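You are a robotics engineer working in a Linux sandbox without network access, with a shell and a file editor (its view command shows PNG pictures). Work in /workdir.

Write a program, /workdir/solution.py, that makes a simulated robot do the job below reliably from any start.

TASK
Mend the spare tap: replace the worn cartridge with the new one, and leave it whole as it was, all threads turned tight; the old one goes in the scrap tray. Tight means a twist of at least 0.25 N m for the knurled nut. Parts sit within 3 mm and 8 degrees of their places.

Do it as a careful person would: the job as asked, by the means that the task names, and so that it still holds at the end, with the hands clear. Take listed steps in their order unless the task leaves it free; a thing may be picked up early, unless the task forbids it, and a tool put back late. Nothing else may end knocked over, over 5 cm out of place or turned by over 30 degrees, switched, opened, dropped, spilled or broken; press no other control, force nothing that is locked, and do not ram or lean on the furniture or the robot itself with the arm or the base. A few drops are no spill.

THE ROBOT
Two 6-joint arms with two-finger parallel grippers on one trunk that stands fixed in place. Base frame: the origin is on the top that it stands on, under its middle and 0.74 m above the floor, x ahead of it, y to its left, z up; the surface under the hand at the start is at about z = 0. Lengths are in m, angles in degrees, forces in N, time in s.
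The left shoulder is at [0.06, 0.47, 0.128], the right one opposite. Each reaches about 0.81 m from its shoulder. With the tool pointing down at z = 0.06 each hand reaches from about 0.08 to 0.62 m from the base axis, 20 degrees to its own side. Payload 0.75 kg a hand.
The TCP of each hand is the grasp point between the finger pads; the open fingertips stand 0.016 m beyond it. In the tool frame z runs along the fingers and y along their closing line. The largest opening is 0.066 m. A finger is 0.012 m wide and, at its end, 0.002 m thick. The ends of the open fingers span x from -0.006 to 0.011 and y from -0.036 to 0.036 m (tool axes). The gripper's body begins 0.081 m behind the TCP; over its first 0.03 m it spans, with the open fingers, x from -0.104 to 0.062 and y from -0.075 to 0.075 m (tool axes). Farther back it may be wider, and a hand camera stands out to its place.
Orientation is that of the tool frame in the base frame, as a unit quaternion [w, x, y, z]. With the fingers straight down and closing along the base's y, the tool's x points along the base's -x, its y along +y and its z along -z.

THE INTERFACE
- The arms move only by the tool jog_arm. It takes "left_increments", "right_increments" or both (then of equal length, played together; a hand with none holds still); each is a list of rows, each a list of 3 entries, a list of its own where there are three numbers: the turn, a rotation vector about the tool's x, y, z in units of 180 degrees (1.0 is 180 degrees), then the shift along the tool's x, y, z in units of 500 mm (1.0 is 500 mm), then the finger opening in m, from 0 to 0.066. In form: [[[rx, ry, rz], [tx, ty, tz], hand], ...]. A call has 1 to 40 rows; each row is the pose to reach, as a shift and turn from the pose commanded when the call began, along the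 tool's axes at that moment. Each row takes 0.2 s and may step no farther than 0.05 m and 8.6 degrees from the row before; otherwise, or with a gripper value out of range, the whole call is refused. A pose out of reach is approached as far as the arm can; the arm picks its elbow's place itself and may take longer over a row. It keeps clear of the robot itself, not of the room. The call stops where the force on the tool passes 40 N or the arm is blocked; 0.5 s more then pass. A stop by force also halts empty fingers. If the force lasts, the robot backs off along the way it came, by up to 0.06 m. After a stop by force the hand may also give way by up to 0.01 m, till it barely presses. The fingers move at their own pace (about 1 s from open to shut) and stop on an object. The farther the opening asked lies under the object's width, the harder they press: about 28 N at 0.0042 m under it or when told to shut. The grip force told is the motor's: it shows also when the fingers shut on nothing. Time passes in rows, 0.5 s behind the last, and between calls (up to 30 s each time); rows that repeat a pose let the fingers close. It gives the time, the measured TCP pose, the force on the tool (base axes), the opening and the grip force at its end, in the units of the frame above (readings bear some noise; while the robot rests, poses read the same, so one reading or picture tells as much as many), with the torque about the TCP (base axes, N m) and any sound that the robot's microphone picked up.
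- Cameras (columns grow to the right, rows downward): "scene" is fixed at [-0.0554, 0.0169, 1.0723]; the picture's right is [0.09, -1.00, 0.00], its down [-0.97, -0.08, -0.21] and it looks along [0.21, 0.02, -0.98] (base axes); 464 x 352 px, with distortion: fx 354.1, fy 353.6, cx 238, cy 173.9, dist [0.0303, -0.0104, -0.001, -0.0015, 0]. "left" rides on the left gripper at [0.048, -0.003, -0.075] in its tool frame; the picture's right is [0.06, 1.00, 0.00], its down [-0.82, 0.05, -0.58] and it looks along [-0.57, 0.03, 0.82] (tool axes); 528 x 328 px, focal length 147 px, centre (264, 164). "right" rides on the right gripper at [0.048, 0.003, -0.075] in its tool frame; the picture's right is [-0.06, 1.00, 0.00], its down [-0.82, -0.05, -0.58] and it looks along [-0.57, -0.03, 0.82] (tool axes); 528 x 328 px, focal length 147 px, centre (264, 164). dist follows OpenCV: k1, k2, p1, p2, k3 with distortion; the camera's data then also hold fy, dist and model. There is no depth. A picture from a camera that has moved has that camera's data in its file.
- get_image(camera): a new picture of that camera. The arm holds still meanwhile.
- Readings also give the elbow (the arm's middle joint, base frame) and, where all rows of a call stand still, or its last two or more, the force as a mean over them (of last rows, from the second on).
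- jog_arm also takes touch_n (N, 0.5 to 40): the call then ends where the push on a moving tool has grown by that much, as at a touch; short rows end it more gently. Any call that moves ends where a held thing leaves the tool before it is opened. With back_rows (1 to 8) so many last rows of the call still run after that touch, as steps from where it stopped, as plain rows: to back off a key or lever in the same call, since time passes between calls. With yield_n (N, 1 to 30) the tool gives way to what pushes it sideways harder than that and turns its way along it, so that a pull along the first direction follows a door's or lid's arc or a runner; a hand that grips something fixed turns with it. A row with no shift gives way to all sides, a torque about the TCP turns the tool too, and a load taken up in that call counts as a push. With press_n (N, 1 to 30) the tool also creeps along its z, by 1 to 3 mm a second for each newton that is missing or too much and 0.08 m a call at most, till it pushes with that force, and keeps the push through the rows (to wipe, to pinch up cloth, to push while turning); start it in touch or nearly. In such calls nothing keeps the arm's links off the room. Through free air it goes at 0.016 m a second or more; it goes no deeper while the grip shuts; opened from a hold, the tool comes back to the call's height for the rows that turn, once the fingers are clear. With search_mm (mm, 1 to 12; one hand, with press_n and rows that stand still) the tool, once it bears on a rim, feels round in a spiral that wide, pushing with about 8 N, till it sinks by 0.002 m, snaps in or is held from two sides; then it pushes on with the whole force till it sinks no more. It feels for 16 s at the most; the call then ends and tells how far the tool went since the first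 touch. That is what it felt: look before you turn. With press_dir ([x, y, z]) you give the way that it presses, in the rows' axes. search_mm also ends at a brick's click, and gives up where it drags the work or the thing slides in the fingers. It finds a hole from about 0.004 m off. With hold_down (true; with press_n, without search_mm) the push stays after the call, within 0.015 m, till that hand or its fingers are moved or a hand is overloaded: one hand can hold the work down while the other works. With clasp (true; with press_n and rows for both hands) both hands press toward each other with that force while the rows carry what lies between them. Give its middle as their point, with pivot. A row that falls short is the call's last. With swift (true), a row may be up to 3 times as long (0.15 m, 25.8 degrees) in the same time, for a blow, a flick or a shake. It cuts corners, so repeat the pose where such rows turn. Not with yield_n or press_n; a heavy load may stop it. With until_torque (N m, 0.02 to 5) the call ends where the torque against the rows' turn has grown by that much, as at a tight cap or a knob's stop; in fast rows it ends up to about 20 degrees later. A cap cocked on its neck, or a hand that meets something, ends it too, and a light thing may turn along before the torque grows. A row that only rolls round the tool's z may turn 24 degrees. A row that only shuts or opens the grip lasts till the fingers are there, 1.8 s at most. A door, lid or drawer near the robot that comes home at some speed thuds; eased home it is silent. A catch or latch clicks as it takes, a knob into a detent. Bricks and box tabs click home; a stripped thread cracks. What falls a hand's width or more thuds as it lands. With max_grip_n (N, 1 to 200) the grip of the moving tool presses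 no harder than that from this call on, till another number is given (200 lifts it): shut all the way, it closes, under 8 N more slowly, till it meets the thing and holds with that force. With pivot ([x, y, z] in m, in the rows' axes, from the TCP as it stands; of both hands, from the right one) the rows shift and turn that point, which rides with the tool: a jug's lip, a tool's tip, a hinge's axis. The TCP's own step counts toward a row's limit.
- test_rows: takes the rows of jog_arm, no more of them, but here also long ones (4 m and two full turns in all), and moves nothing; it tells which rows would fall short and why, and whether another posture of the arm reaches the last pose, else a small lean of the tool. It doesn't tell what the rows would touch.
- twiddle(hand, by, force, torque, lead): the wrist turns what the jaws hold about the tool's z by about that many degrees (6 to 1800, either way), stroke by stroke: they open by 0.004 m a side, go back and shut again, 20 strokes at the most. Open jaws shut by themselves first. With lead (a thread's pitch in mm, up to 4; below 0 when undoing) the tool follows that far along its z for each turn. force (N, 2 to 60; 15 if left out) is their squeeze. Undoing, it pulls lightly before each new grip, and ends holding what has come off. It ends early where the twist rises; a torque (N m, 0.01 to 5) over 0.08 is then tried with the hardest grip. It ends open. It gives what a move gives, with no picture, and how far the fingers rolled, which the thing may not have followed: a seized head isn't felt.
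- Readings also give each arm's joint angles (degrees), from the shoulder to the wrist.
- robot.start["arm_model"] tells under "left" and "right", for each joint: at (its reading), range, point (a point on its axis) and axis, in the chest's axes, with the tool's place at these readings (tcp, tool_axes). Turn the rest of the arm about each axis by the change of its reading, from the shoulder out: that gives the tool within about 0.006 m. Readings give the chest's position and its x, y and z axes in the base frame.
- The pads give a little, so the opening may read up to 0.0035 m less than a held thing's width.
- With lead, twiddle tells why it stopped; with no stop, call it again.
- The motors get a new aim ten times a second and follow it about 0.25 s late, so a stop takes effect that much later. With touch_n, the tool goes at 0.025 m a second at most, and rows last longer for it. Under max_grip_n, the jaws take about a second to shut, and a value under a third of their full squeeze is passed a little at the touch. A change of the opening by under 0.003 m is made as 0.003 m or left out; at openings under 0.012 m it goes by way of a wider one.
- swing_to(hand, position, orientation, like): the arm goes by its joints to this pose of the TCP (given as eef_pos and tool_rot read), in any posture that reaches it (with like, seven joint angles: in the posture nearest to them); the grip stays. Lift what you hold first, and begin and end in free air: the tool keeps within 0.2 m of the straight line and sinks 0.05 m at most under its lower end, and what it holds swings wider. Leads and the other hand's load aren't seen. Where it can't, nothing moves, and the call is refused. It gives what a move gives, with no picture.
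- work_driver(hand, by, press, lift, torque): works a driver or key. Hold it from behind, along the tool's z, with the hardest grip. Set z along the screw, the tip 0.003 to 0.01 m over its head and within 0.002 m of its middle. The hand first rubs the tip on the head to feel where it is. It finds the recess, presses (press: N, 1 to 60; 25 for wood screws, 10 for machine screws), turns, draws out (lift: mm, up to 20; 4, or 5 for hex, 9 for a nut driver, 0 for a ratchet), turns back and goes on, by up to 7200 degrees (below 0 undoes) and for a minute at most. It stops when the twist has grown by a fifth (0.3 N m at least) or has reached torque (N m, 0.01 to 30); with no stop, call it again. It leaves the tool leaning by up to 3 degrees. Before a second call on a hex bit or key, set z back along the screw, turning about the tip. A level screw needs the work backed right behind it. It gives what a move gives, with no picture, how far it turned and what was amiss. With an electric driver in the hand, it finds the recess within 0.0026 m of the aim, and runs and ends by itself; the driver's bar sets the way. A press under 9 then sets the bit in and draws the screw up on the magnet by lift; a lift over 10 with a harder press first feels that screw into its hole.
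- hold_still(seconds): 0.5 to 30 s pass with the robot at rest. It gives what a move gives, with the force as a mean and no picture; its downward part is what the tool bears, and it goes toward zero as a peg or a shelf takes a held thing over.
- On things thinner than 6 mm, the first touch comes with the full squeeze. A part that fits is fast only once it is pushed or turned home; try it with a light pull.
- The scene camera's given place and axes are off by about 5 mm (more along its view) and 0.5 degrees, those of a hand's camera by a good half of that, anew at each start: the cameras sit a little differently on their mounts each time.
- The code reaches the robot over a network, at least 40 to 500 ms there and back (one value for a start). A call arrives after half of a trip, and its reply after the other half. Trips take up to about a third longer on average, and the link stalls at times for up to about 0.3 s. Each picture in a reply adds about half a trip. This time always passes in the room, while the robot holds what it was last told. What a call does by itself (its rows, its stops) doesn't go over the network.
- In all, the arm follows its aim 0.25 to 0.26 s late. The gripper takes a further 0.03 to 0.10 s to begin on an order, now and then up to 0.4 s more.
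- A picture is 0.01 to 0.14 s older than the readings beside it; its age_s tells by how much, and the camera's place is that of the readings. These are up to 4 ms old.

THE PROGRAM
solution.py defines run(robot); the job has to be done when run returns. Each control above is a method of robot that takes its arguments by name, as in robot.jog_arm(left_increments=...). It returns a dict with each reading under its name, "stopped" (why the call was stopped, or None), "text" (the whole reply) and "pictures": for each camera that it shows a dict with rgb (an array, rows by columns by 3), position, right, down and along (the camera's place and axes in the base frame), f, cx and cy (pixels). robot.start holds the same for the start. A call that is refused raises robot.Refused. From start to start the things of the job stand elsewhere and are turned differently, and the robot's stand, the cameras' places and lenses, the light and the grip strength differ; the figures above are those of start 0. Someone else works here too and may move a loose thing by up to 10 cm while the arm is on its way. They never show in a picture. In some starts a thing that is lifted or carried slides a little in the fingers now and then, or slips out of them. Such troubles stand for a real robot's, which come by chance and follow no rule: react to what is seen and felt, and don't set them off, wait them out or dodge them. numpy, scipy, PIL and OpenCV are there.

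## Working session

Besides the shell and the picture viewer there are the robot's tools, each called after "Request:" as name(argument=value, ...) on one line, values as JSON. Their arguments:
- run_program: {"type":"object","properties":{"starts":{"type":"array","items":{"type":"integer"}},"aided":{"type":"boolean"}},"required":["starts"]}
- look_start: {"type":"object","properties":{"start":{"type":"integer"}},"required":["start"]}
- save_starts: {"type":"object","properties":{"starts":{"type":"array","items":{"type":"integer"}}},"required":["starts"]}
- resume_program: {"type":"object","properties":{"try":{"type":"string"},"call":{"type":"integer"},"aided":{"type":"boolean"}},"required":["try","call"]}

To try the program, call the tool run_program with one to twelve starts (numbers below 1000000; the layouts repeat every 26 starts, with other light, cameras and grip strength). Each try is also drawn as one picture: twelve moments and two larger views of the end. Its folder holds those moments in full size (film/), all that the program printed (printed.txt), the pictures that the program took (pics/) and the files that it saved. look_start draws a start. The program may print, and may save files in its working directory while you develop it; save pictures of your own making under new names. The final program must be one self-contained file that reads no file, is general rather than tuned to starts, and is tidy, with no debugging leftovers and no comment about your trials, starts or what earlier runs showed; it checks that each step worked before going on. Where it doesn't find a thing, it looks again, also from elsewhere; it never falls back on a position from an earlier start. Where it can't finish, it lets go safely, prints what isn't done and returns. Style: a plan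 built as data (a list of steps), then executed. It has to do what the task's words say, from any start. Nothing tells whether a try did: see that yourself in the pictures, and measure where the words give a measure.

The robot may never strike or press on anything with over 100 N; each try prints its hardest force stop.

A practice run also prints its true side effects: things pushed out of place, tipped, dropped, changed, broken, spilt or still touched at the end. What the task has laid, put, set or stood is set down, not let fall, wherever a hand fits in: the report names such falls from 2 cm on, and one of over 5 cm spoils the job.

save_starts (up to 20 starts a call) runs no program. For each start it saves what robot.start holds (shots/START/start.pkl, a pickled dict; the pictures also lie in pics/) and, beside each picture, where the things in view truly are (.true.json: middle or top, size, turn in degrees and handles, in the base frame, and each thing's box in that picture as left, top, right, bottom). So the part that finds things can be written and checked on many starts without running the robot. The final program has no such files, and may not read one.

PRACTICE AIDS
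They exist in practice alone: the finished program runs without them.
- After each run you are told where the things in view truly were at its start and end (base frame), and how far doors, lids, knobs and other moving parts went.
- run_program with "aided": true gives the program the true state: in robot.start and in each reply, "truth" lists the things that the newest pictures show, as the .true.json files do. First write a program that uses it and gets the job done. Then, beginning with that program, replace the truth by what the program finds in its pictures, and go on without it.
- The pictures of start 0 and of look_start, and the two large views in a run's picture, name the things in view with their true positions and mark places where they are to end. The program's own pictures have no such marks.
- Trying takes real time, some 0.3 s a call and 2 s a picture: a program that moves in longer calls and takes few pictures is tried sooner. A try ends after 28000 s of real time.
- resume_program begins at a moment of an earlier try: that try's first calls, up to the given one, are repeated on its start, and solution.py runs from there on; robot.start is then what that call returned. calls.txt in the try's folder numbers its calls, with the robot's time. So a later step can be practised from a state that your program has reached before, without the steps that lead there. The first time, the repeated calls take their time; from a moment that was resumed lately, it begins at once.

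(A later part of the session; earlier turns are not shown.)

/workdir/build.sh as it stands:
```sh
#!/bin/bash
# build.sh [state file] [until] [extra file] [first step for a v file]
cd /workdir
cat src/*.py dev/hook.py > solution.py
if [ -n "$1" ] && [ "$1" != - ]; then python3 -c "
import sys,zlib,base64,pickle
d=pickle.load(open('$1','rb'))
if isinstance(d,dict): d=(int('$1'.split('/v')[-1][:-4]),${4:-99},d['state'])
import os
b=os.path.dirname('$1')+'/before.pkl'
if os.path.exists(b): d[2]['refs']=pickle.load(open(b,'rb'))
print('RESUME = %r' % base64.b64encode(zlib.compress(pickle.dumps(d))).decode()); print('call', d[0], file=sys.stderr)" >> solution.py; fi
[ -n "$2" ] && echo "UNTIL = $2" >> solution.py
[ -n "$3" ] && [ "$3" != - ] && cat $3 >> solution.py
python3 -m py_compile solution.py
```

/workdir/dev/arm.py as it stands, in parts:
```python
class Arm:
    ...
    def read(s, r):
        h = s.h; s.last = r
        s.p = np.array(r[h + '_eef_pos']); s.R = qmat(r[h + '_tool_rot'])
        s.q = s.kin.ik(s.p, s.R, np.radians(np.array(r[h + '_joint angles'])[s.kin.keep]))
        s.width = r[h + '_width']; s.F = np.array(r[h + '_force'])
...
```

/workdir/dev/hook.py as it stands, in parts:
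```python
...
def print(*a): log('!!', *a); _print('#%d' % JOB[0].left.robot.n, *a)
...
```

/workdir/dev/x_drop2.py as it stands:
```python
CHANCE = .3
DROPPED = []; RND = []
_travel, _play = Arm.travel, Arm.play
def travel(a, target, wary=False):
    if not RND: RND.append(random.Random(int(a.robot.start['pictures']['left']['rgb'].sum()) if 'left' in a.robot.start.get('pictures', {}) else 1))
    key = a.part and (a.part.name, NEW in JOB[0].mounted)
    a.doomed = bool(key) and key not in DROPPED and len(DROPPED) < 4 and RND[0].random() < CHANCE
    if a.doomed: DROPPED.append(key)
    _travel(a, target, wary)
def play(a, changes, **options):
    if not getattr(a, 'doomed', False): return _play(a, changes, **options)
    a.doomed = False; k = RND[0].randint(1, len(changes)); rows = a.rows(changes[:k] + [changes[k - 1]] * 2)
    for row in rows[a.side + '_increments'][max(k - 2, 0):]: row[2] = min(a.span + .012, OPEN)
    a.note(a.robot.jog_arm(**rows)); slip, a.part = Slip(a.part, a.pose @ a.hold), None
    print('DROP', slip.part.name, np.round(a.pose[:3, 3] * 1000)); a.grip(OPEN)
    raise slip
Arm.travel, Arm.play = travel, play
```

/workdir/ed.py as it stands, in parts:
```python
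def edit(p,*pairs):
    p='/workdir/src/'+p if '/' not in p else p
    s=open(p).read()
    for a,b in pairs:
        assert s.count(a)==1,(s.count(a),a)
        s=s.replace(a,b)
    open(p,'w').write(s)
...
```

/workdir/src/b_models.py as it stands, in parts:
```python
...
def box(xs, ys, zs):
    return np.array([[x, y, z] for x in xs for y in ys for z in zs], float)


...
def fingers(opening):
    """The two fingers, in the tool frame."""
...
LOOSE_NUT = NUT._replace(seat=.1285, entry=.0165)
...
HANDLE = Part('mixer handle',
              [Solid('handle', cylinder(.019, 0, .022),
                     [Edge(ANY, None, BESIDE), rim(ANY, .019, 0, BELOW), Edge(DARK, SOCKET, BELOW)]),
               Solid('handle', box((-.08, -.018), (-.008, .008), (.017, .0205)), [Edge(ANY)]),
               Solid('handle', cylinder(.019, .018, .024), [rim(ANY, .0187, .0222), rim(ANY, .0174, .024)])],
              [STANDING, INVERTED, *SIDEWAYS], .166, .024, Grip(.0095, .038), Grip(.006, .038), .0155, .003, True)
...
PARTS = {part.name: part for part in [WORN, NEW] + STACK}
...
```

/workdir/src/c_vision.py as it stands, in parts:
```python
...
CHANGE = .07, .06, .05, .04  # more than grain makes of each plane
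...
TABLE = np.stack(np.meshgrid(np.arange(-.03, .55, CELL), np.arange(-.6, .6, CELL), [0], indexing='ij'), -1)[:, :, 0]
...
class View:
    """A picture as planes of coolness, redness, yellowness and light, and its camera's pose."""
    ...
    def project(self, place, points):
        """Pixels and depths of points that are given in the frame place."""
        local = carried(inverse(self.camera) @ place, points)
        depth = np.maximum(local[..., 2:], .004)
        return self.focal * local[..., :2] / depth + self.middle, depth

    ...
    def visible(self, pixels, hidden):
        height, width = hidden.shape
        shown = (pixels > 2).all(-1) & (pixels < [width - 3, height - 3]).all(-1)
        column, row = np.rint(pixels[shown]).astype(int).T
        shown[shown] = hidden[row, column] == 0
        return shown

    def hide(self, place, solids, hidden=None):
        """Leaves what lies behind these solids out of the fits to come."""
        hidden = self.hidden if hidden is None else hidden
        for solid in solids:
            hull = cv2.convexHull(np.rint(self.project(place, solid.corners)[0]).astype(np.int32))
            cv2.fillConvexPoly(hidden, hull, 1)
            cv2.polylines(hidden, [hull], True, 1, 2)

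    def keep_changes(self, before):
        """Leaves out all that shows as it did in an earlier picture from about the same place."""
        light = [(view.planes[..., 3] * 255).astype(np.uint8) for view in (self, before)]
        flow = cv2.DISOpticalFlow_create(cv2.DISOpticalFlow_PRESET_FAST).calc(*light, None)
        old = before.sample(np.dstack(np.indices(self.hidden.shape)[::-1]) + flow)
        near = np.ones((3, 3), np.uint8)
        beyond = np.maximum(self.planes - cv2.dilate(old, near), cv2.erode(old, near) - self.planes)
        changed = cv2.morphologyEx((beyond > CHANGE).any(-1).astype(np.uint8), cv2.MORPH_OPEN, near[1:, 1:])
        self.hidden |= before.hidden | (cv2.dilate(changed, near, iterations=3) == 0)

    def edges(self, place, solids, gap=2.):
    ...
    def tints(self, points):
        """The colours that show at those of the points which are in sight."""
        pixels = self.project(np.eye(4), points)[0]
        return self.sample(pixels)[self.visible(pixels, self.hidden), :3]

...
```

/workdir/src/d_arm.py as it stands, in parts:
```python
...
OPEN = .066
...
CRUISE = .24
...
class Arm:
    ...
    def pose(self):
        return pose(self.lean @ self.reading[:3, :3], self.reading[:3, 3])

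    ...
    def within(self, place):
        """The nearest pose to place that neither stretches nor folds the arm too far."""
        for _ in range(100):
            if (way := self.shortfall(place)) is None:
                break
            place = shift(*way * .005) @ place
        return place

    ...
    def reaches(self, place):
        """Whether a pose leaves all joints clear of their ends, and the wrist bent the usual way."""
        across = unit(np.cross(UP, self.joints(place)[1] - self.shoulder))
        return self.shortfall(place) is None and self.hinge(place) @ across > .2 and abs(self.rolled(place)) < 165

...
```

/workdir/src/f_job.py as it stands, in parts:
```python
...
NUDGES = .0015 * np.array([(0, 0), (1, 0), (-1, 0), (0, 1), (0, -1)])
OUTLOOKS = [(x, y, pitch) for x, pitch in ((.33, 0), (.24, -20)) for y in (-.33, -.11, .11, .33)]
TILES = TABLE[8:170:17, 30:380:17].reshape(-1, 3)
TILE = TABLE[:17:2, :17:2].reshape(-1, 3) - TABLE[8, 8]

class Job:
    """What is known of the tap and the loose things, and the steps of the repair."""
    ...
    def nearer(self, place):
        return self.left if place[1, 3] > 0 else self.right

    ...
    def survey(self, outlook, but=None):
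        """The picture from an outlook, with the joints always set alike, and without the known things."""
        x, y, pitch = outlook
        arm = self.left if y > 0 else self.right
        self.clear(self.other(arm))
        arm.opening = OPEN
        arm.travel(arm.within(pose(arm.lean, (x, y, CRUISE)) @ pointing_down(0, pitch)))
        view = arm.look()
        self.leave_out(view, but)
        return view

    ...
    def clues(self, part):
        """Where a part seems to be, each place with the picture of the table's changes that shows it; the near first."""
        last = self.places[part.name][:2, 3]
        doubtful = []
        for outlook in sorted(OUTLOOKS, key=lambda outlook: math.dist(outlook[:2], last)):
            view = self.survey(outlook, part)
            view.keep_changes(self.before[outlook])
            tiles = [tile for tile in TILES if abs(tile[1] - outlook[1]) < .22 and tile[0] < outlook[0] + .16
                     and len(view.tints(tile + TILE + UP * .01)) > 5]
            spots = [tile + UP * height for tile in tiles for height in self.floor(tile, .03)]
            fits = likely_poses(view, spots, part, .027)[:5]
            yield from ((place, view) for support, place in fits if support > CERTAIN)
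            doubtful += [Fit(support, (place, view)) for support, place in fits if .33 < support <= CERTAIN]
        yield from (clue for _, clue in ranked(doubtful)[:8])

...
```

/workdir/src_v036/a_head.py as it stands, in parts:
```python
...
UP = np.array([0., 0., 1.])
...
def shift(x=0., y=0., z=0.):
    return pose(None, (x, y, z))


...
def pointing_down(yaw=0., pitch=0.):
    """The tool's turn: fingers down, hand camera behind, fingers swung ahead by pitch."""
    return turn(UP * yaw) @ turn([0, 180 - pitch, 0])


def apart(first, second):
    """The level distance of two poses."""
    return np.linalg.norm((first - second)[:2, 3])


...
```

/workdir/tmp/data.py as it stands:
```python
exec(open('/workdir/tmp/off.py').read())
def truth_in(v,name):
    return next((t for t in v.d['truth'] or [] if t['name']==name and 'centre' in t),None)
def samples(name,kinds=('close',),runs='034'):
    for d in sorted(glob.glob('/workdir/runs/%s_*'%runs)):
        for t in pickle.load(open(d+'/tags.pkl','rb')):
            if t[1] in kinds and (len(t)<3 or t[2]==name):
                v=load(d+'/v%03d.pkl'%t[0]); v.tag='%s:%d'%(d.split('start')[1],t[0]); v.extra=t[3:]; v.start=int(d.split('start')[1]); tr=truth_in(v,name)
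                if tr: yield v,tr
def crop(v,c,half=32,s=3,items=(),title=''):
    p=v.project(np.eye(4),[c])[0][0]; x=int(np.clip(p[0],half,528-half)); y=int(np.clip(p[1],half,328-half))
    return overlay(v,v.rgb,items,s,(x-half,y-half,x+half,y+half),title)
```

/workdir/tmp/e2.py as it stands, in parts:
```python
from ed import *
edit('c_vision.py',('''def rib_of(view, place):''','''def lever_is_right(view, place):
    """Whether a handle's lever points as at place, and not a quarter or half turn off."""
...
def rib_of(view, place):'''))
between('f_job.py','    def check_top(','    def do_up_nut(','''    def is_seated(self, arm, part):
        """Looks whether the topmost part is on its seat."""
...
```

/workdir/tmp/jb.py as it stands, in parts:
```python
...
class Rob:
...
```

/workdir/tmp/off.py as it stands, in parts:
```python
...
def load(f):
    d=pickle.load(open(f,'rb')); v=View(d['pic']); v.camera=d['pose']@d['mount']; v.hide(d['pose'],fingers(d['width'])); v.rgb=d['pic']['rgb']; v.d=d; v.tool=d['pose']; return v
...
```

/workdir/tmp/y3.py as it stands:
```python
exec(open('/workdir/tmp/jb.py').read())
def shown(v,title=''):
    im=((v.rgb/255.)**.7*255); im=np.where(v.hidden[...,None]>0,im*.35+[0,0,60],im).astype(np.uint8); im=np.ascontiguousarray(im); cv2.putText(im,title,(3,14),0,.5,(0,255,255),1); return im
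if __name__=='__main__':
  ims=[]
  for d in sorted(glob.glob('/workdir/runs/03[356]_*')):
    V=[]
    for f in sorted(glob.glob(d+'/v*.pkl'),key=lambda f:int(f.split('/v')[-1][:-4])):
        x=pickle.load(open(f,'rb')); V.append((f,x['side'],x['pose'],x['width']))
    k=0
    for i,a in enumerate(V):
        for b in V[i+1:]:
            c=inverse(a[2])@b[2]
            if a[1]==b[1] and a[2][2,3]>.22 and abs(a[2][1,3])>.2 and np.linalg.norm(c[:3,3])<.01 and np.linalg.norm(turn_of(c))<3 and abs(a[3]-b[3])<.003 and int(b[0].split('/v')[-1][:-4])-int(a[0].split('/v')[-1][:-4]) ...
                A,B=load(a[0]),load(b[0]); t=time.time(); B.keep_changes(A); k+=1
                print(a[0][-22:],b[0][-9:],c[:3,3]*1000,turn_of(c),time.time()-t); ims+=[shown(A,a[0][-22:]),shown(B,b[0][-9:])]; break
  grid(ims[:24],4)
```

View /workdir/tmp/a.png

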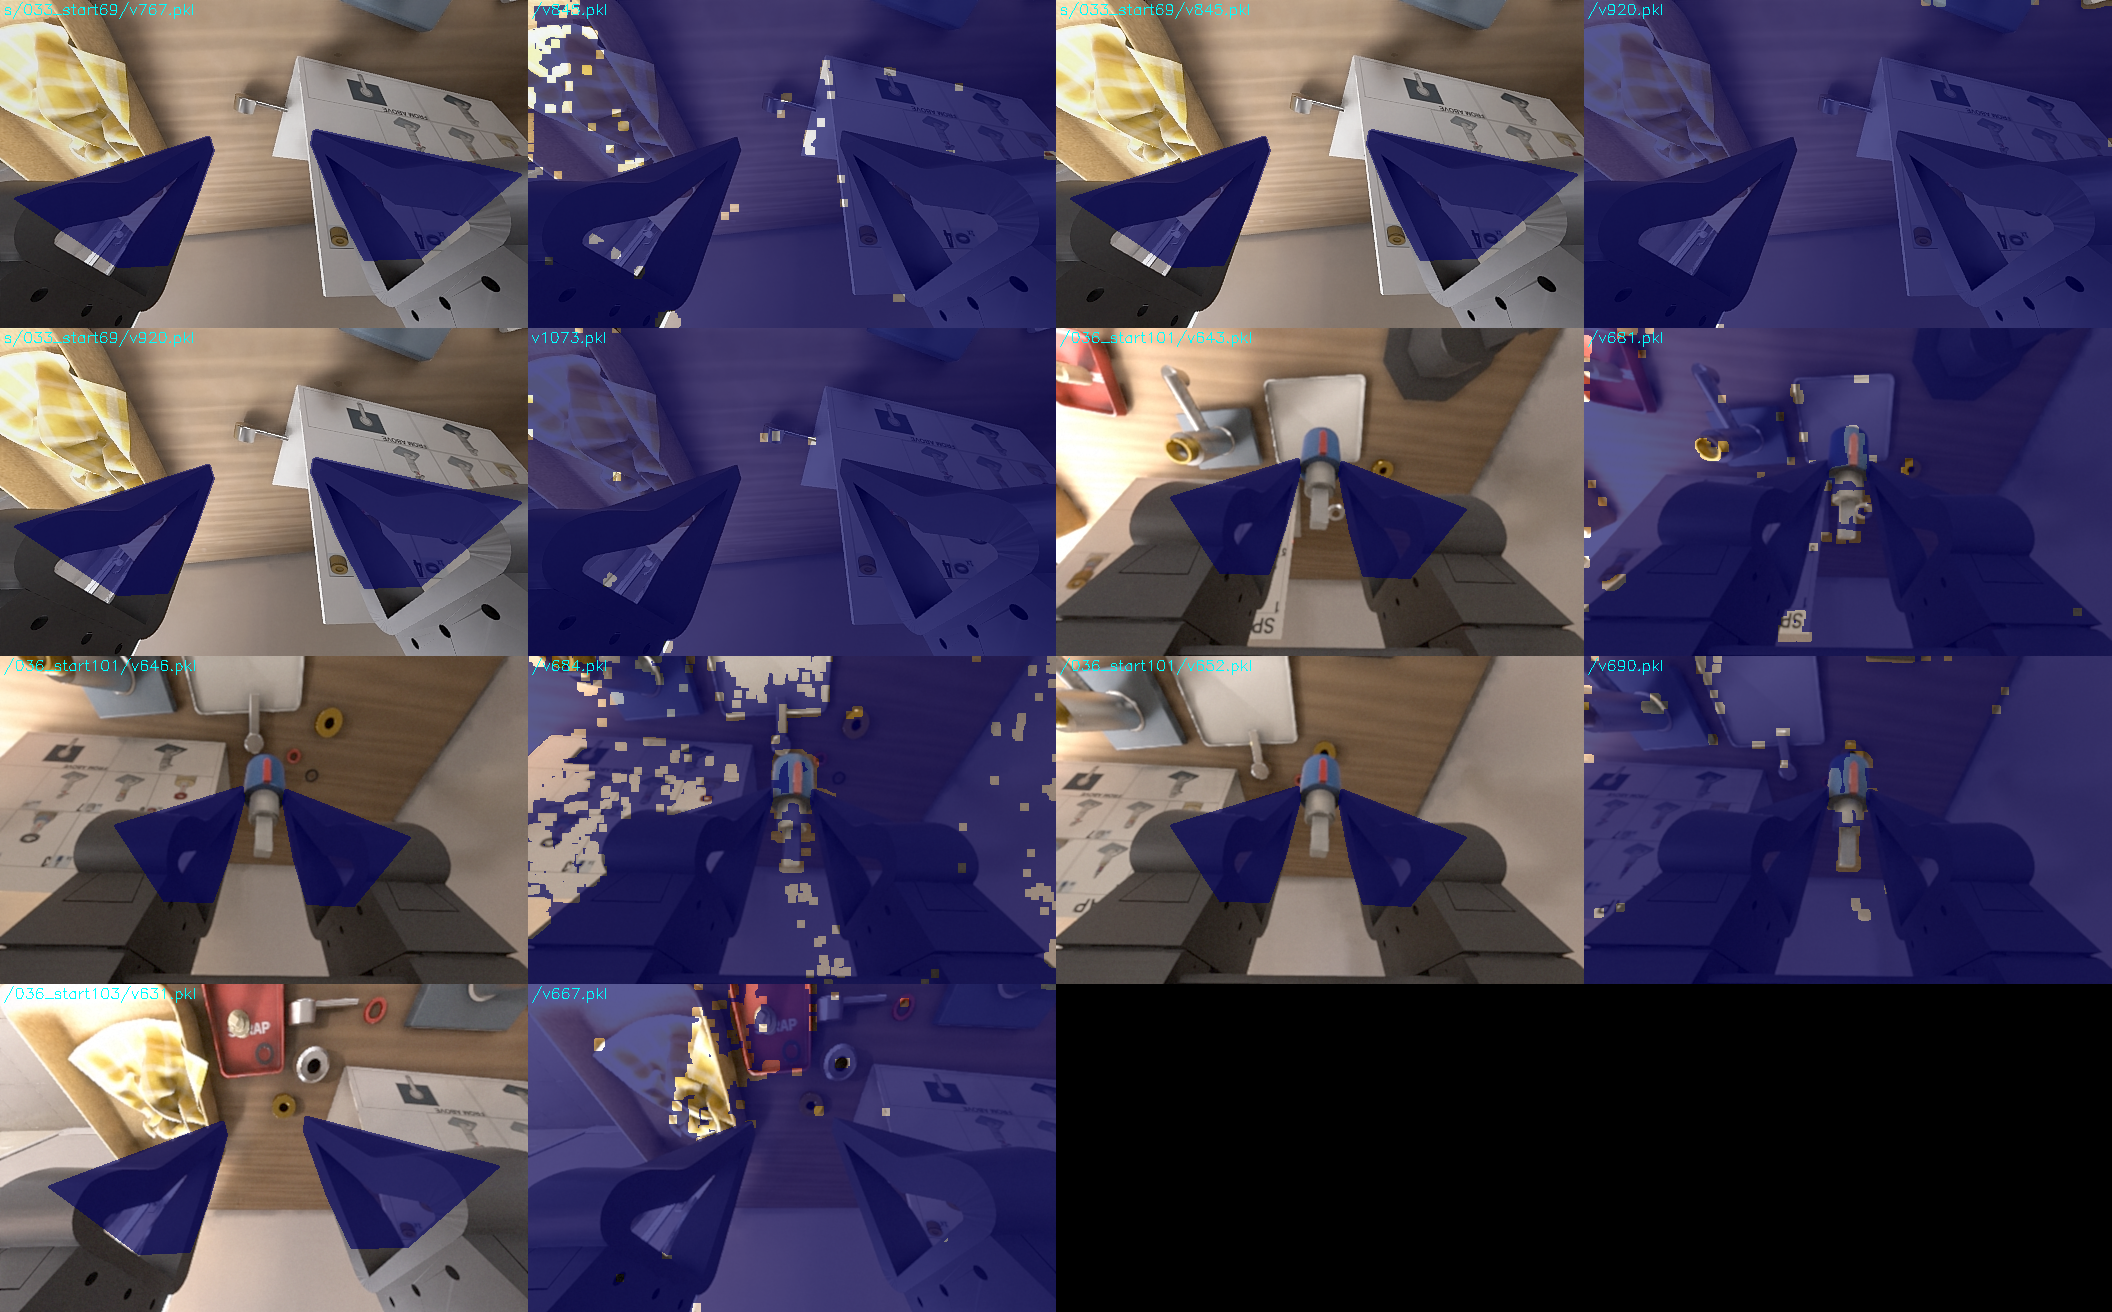

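```bash
cd /workdir && export OMP_NUM_THREADS=1 OPENBLAS_NUM_THREADS=1; cat > tmp/y4.py <<'E'
exec(open('/workdir/tmp/jb.py').read())
job=Job(Rob(0)); pic=job.left.robot.start['pictures']['left']
G=np.stack(np.meshgrid(np.arange(-.04,.52,.02),np.arange(-.5,.51,.02),[0],indexing='ij'),-1)[:,:,0]
def cover(outs,opening=OPEN):
    n=np.zeros(G.shape[:2],int)
    for x,y,z,pitch in outs:
        arm=job.left if y>0 else job.right
        want=shift(x,y,z)@pointing_down(0,pitch); tool=arm.within(want)
        if apart(want,tool)>.001 or not arm.reaches(tool): print('moved',(x,y,z,pitch),tool[:3,3],arm.reaches(tool))
        v=View(pic); v.camera=tool@arm.mount; v.hide(tool,fingers(opening)); v.hidden[180:,:170]=1; v.hidden[180:,-170:]=1
        P=G[:,:,None]+box((-.025,.025),(-.025,.025),(0,.02))
        ok=v.visible(v.project(np.eye(4),P)[0],v.hidden).all(-1)&(np.linalg.norm((G-v.camera[:3,3])[...,:2],axis=-1)<.27)
        n+=ok
    for i in range(len(n))[::-1]: print('%5.2f'%G[i,0,0],''.join(str(k) if k else '.' for k in n[i,::-1]))
cover([(x,y,CRUISE,p) for x,y,p in OUTLOOKS])
cover([(x,y,.27,p) for x,p in ((.36,0),(.3,-14),(.22,-28)) for y in (-.3,-.1,.1,.3)])
E
python3 tmp/y4.py
```

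```text
 0.52 ...1111111111.1111111111..1111111111111111111111...
 0.50 ....111111111..111111111..1111111111.1111111111....
 0.48 ....112222221..112222221...22222222...22222222.....
 0.46 ...112222222112122222221221222222222212222222211...
 0.44 .111122222222221222222212212222222222222222222111..
 0.42 ..11122222221211222232211112222322212222222222111..
 0.40 ...112223322111122344221111223442221212222322211...
 0.38 111222223333323333444433223334444332333333322212111
 0.36 111222233333323333444433223334444333233333332221111
 0.34 111122233333322333444433222334444333223333332221111
 0.32 111122233333222333444442222334444432223333332211111
 0.30 111112233333222234444442222344444432223333332211111
 0.28 111112233333222234444442222244444432222333332211111
 0.26 111112233333222233444442222234444432222333332211111
 0.24 11111224332211112323322.....21222321111222222211111
 0.22 1.1..1122222.21.2333332.11.13333321....1222211.....
 0.20 111111122222222223333332222233333322222222221111111
 0.18 111111122222222222333332222223333322222222221111111
 0.16 111111122222222222333322222223333222222222221111111
 0.14 111111122222222222333322222223333222222222221111111
 0.12 111111112222222222333322222223333222222222211111111
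 0.10 111111112222222222233222222222332222222222211111111
 0.08 111111111222222222233222222222332222222222111111111
 0.06 111111111222222222111111122221111111222222111111111
 0.04 1111......11111........................11.........1
 0.02 ...................................................
 0.00 ...................................................
-0.02 ...................................................
-0.04 ...................................................
 0.52 .....12222222212222222221222222222222222222221.....
 0.50 ....12222222222322222222222222222232332222222111...
 0.48 ....1222233332232223333222223333323232333332211....
 0.46 ....1333333333343333333323333333333443333333321....
 0.44 ...113333433343453354444335335444444443333333211...
 0.42 112223334444554554555555445455555555555444433322211
 0.40 111222334444454444555556444455555654554444433222111
 0.38 111222334444454445555555443555555554454444433222111
 0.36 111122334444444445555555443555555554444444443221111
 0.34 111122344444444345555556334555555644544444443221111
 0.32 111122345444444346656666333665666644344444453211111
 0.30 222223355555555557777776544777777654445555553221222
 0.28 222223355555554556667777445666777754555555553222222
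 0.26 222222345444443345544444223444444433444444442222222
 0.24 111111233333332234444444222444444432233333332111111
 0.22 111111223333332234444444222444444432233333332111111
 0.20 111111223333332234444444222444444432233333322111111
 0.18 111111233333332234444555222444455532233333322111111
 0.16 221222224444343445666654333566665442233444432111122
 0.14 222222223444444445554444444555444444444444322222222
 0.12 222222112233333322333332222233333222222333211111122
 0.10 111111111222222222333332222233333222222222211111111
 0.08 111111111222222222233332222223333222222222111111111
 0.06 111111111122222222233322222223332222222221111111111
 0.04 111111111122222222223222222222322222222221111111111
 0.02 .1111111111222222222122222222212222222221111111111.
 0.00 ..11111111112222222111222222211122222221111111111..
-0.02 ....1111111111222211111122221111112221111111111....
-0.04 ......11111111111111111111111111111.111111111......
```

```bash
cd /workdir && export OMP_NUM_THREADS=1 OPENBLAS_NUM_THREADS=1; cat > tmp/e3.py <<'E'
from ed import *
edit('c_vision.py',("""        near = np.ones((3, 3), np.uint8)
""","""        old[..., 3] *= np.median(self.planes[..., 3] / (old[..., 3] + 1e-6))
        near = np.ones((3, 3), np.uint8)
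"""),("""        changed = cv2.morphologyEx((beyond > CHANGE).any(-1).astype(np.uint8), cv2.MORPH_OPEN, near[1:, 1:])
        self.hidden |= before.hidden | (cv2.dilate(changed, near, iterations=3) == 0)
""","""        density = cv2.blur((beyond > CHANGE).any(-1).astype(np.float32), (7, 7))
        self.hidden |= before.hidden | (cv2.dilate(density, near) < .17)
"""))
edit('f_job.py',
("OUTLOOKS = [(x, y, pitch) for x, pitch in ((.33, 0), (.24, -20)) for y in (-.33, -.11, .11, .33)]",
 """OUTLOOKS = {(x, y): shift(ahead, y, .27) @ pointing_down(0, pitch)  # by the spot that each shows best
            for y in (-.3, -.1, .1, .3) for x, ahead, pitch in ((.34, .36, 0), (.22, .3, -14), (.1, .22, -28))}"""),
("""        x, y, pitch = outlook
        arm = self.left if y > 0 else self.right
""","""        place = OUTLOOKS[outlook]
        arm = self.nearer(place)
"""),
("arm.travel(arm.within(pose(arm.lean, (x, y, CRUISE)) @ pointing_down(0, pitch)))","arm.travel(pose(arm.lean @ place[:3, :3], place[:3, 3]))"),
("math.dist(outlook[:2], last)","math.dist(outlook, last)"),
("""            tiles = [tile for tile in TILES if abs(tile[1] - outlook[1]) < .22 and tile[0] < outlook[0] + .16
                     and len(view.tints(tile + TILE + UP * .01)) > 5]
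""","""            tiles = [tile for tile in TILES if math.dist(tile[:2], outlook) < .2 and len(view.tints(tile + TILE)) > 5]
"""),
("TILE = TABLE[:17:2, :17:2].reshape(-1, 3) - TABLE[8, 8]","TILE = TABLE[:17:2, :17:2].reshape(-1, 3) - TABLE[8, 8] + UP * .01"))
E
python3 -c "exec(open('tmp/e3.py').read())"; python3 tmp/y3.py >/dev/null; cat > tmp/y5.py <<'E'
exec(open('/workdir/tmp/jb.py').read())
d='/workdir/runs/036_start103/'
A,B=load(d+'v631.pkl'),load(d+'v667.pkl')
st=B.d['state']; st['resting']=set(); job=Job(Rob(103)); N=dict(PARTS,loose=LOOSE_NUT)
for k in 'tap leaflet places failures'.split(): setattr(job,k,st[k])
job.mounted=[N[n] for n in st['mounted']]
job.survey=lambda o,but=None: copy.deepcopy(B)
job.before={o:A for o in OUTLOOKS}; job.places[HANDLE.name]=shift(.3,-.3,0)
t=time.time(); print([p[:3,3] for p,_ in job.clues(HANDLE)],time.time()-t)
E
python3 tmp/y5.py; ./build.sh - 99 dev/x_drop2.py
```

```text
[array([ 0.30, -0.42,  0.03]), array([ 0.21, -0.43,  0.02]), array([ 0.21, -0.39,  0.01]), array([ 0.36, -0.47,  0.01]), array([ 0.22, -0.40,  0.03]), array([ 0.30, -0.42,  0.03]), array([ 0.21, -0.43,  0.02]), array([ 0.21, -0.39,  0.01]), array([ 0.22, -0.40,  0.03]), array([ 0.23, -0.43,  0.02]), array([ 0.21, -0.43,  0.02]), array([ 0.21, -0.39,  0.01]), array([ 0.22, -0.40,  0.03]), array([ 0.23, -0.43,  0.02]), array([ 0.20, -0.40,  0.03]), array([ 0.31, -0.25,  0.02]), array([ 0.31, -0.25,  0.02]), array([ 0.30, -0.25,  0.02]), array([ 0.30, -0.25,  0.02]), array([ 0.33, -0.25,  0.02]), array([ 0.33, -0.25,  0.02]), array([ 0.42, -0.27,  0.02]), array([ 0.42, -0.28,  0.02])] 59.31044268608093
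```

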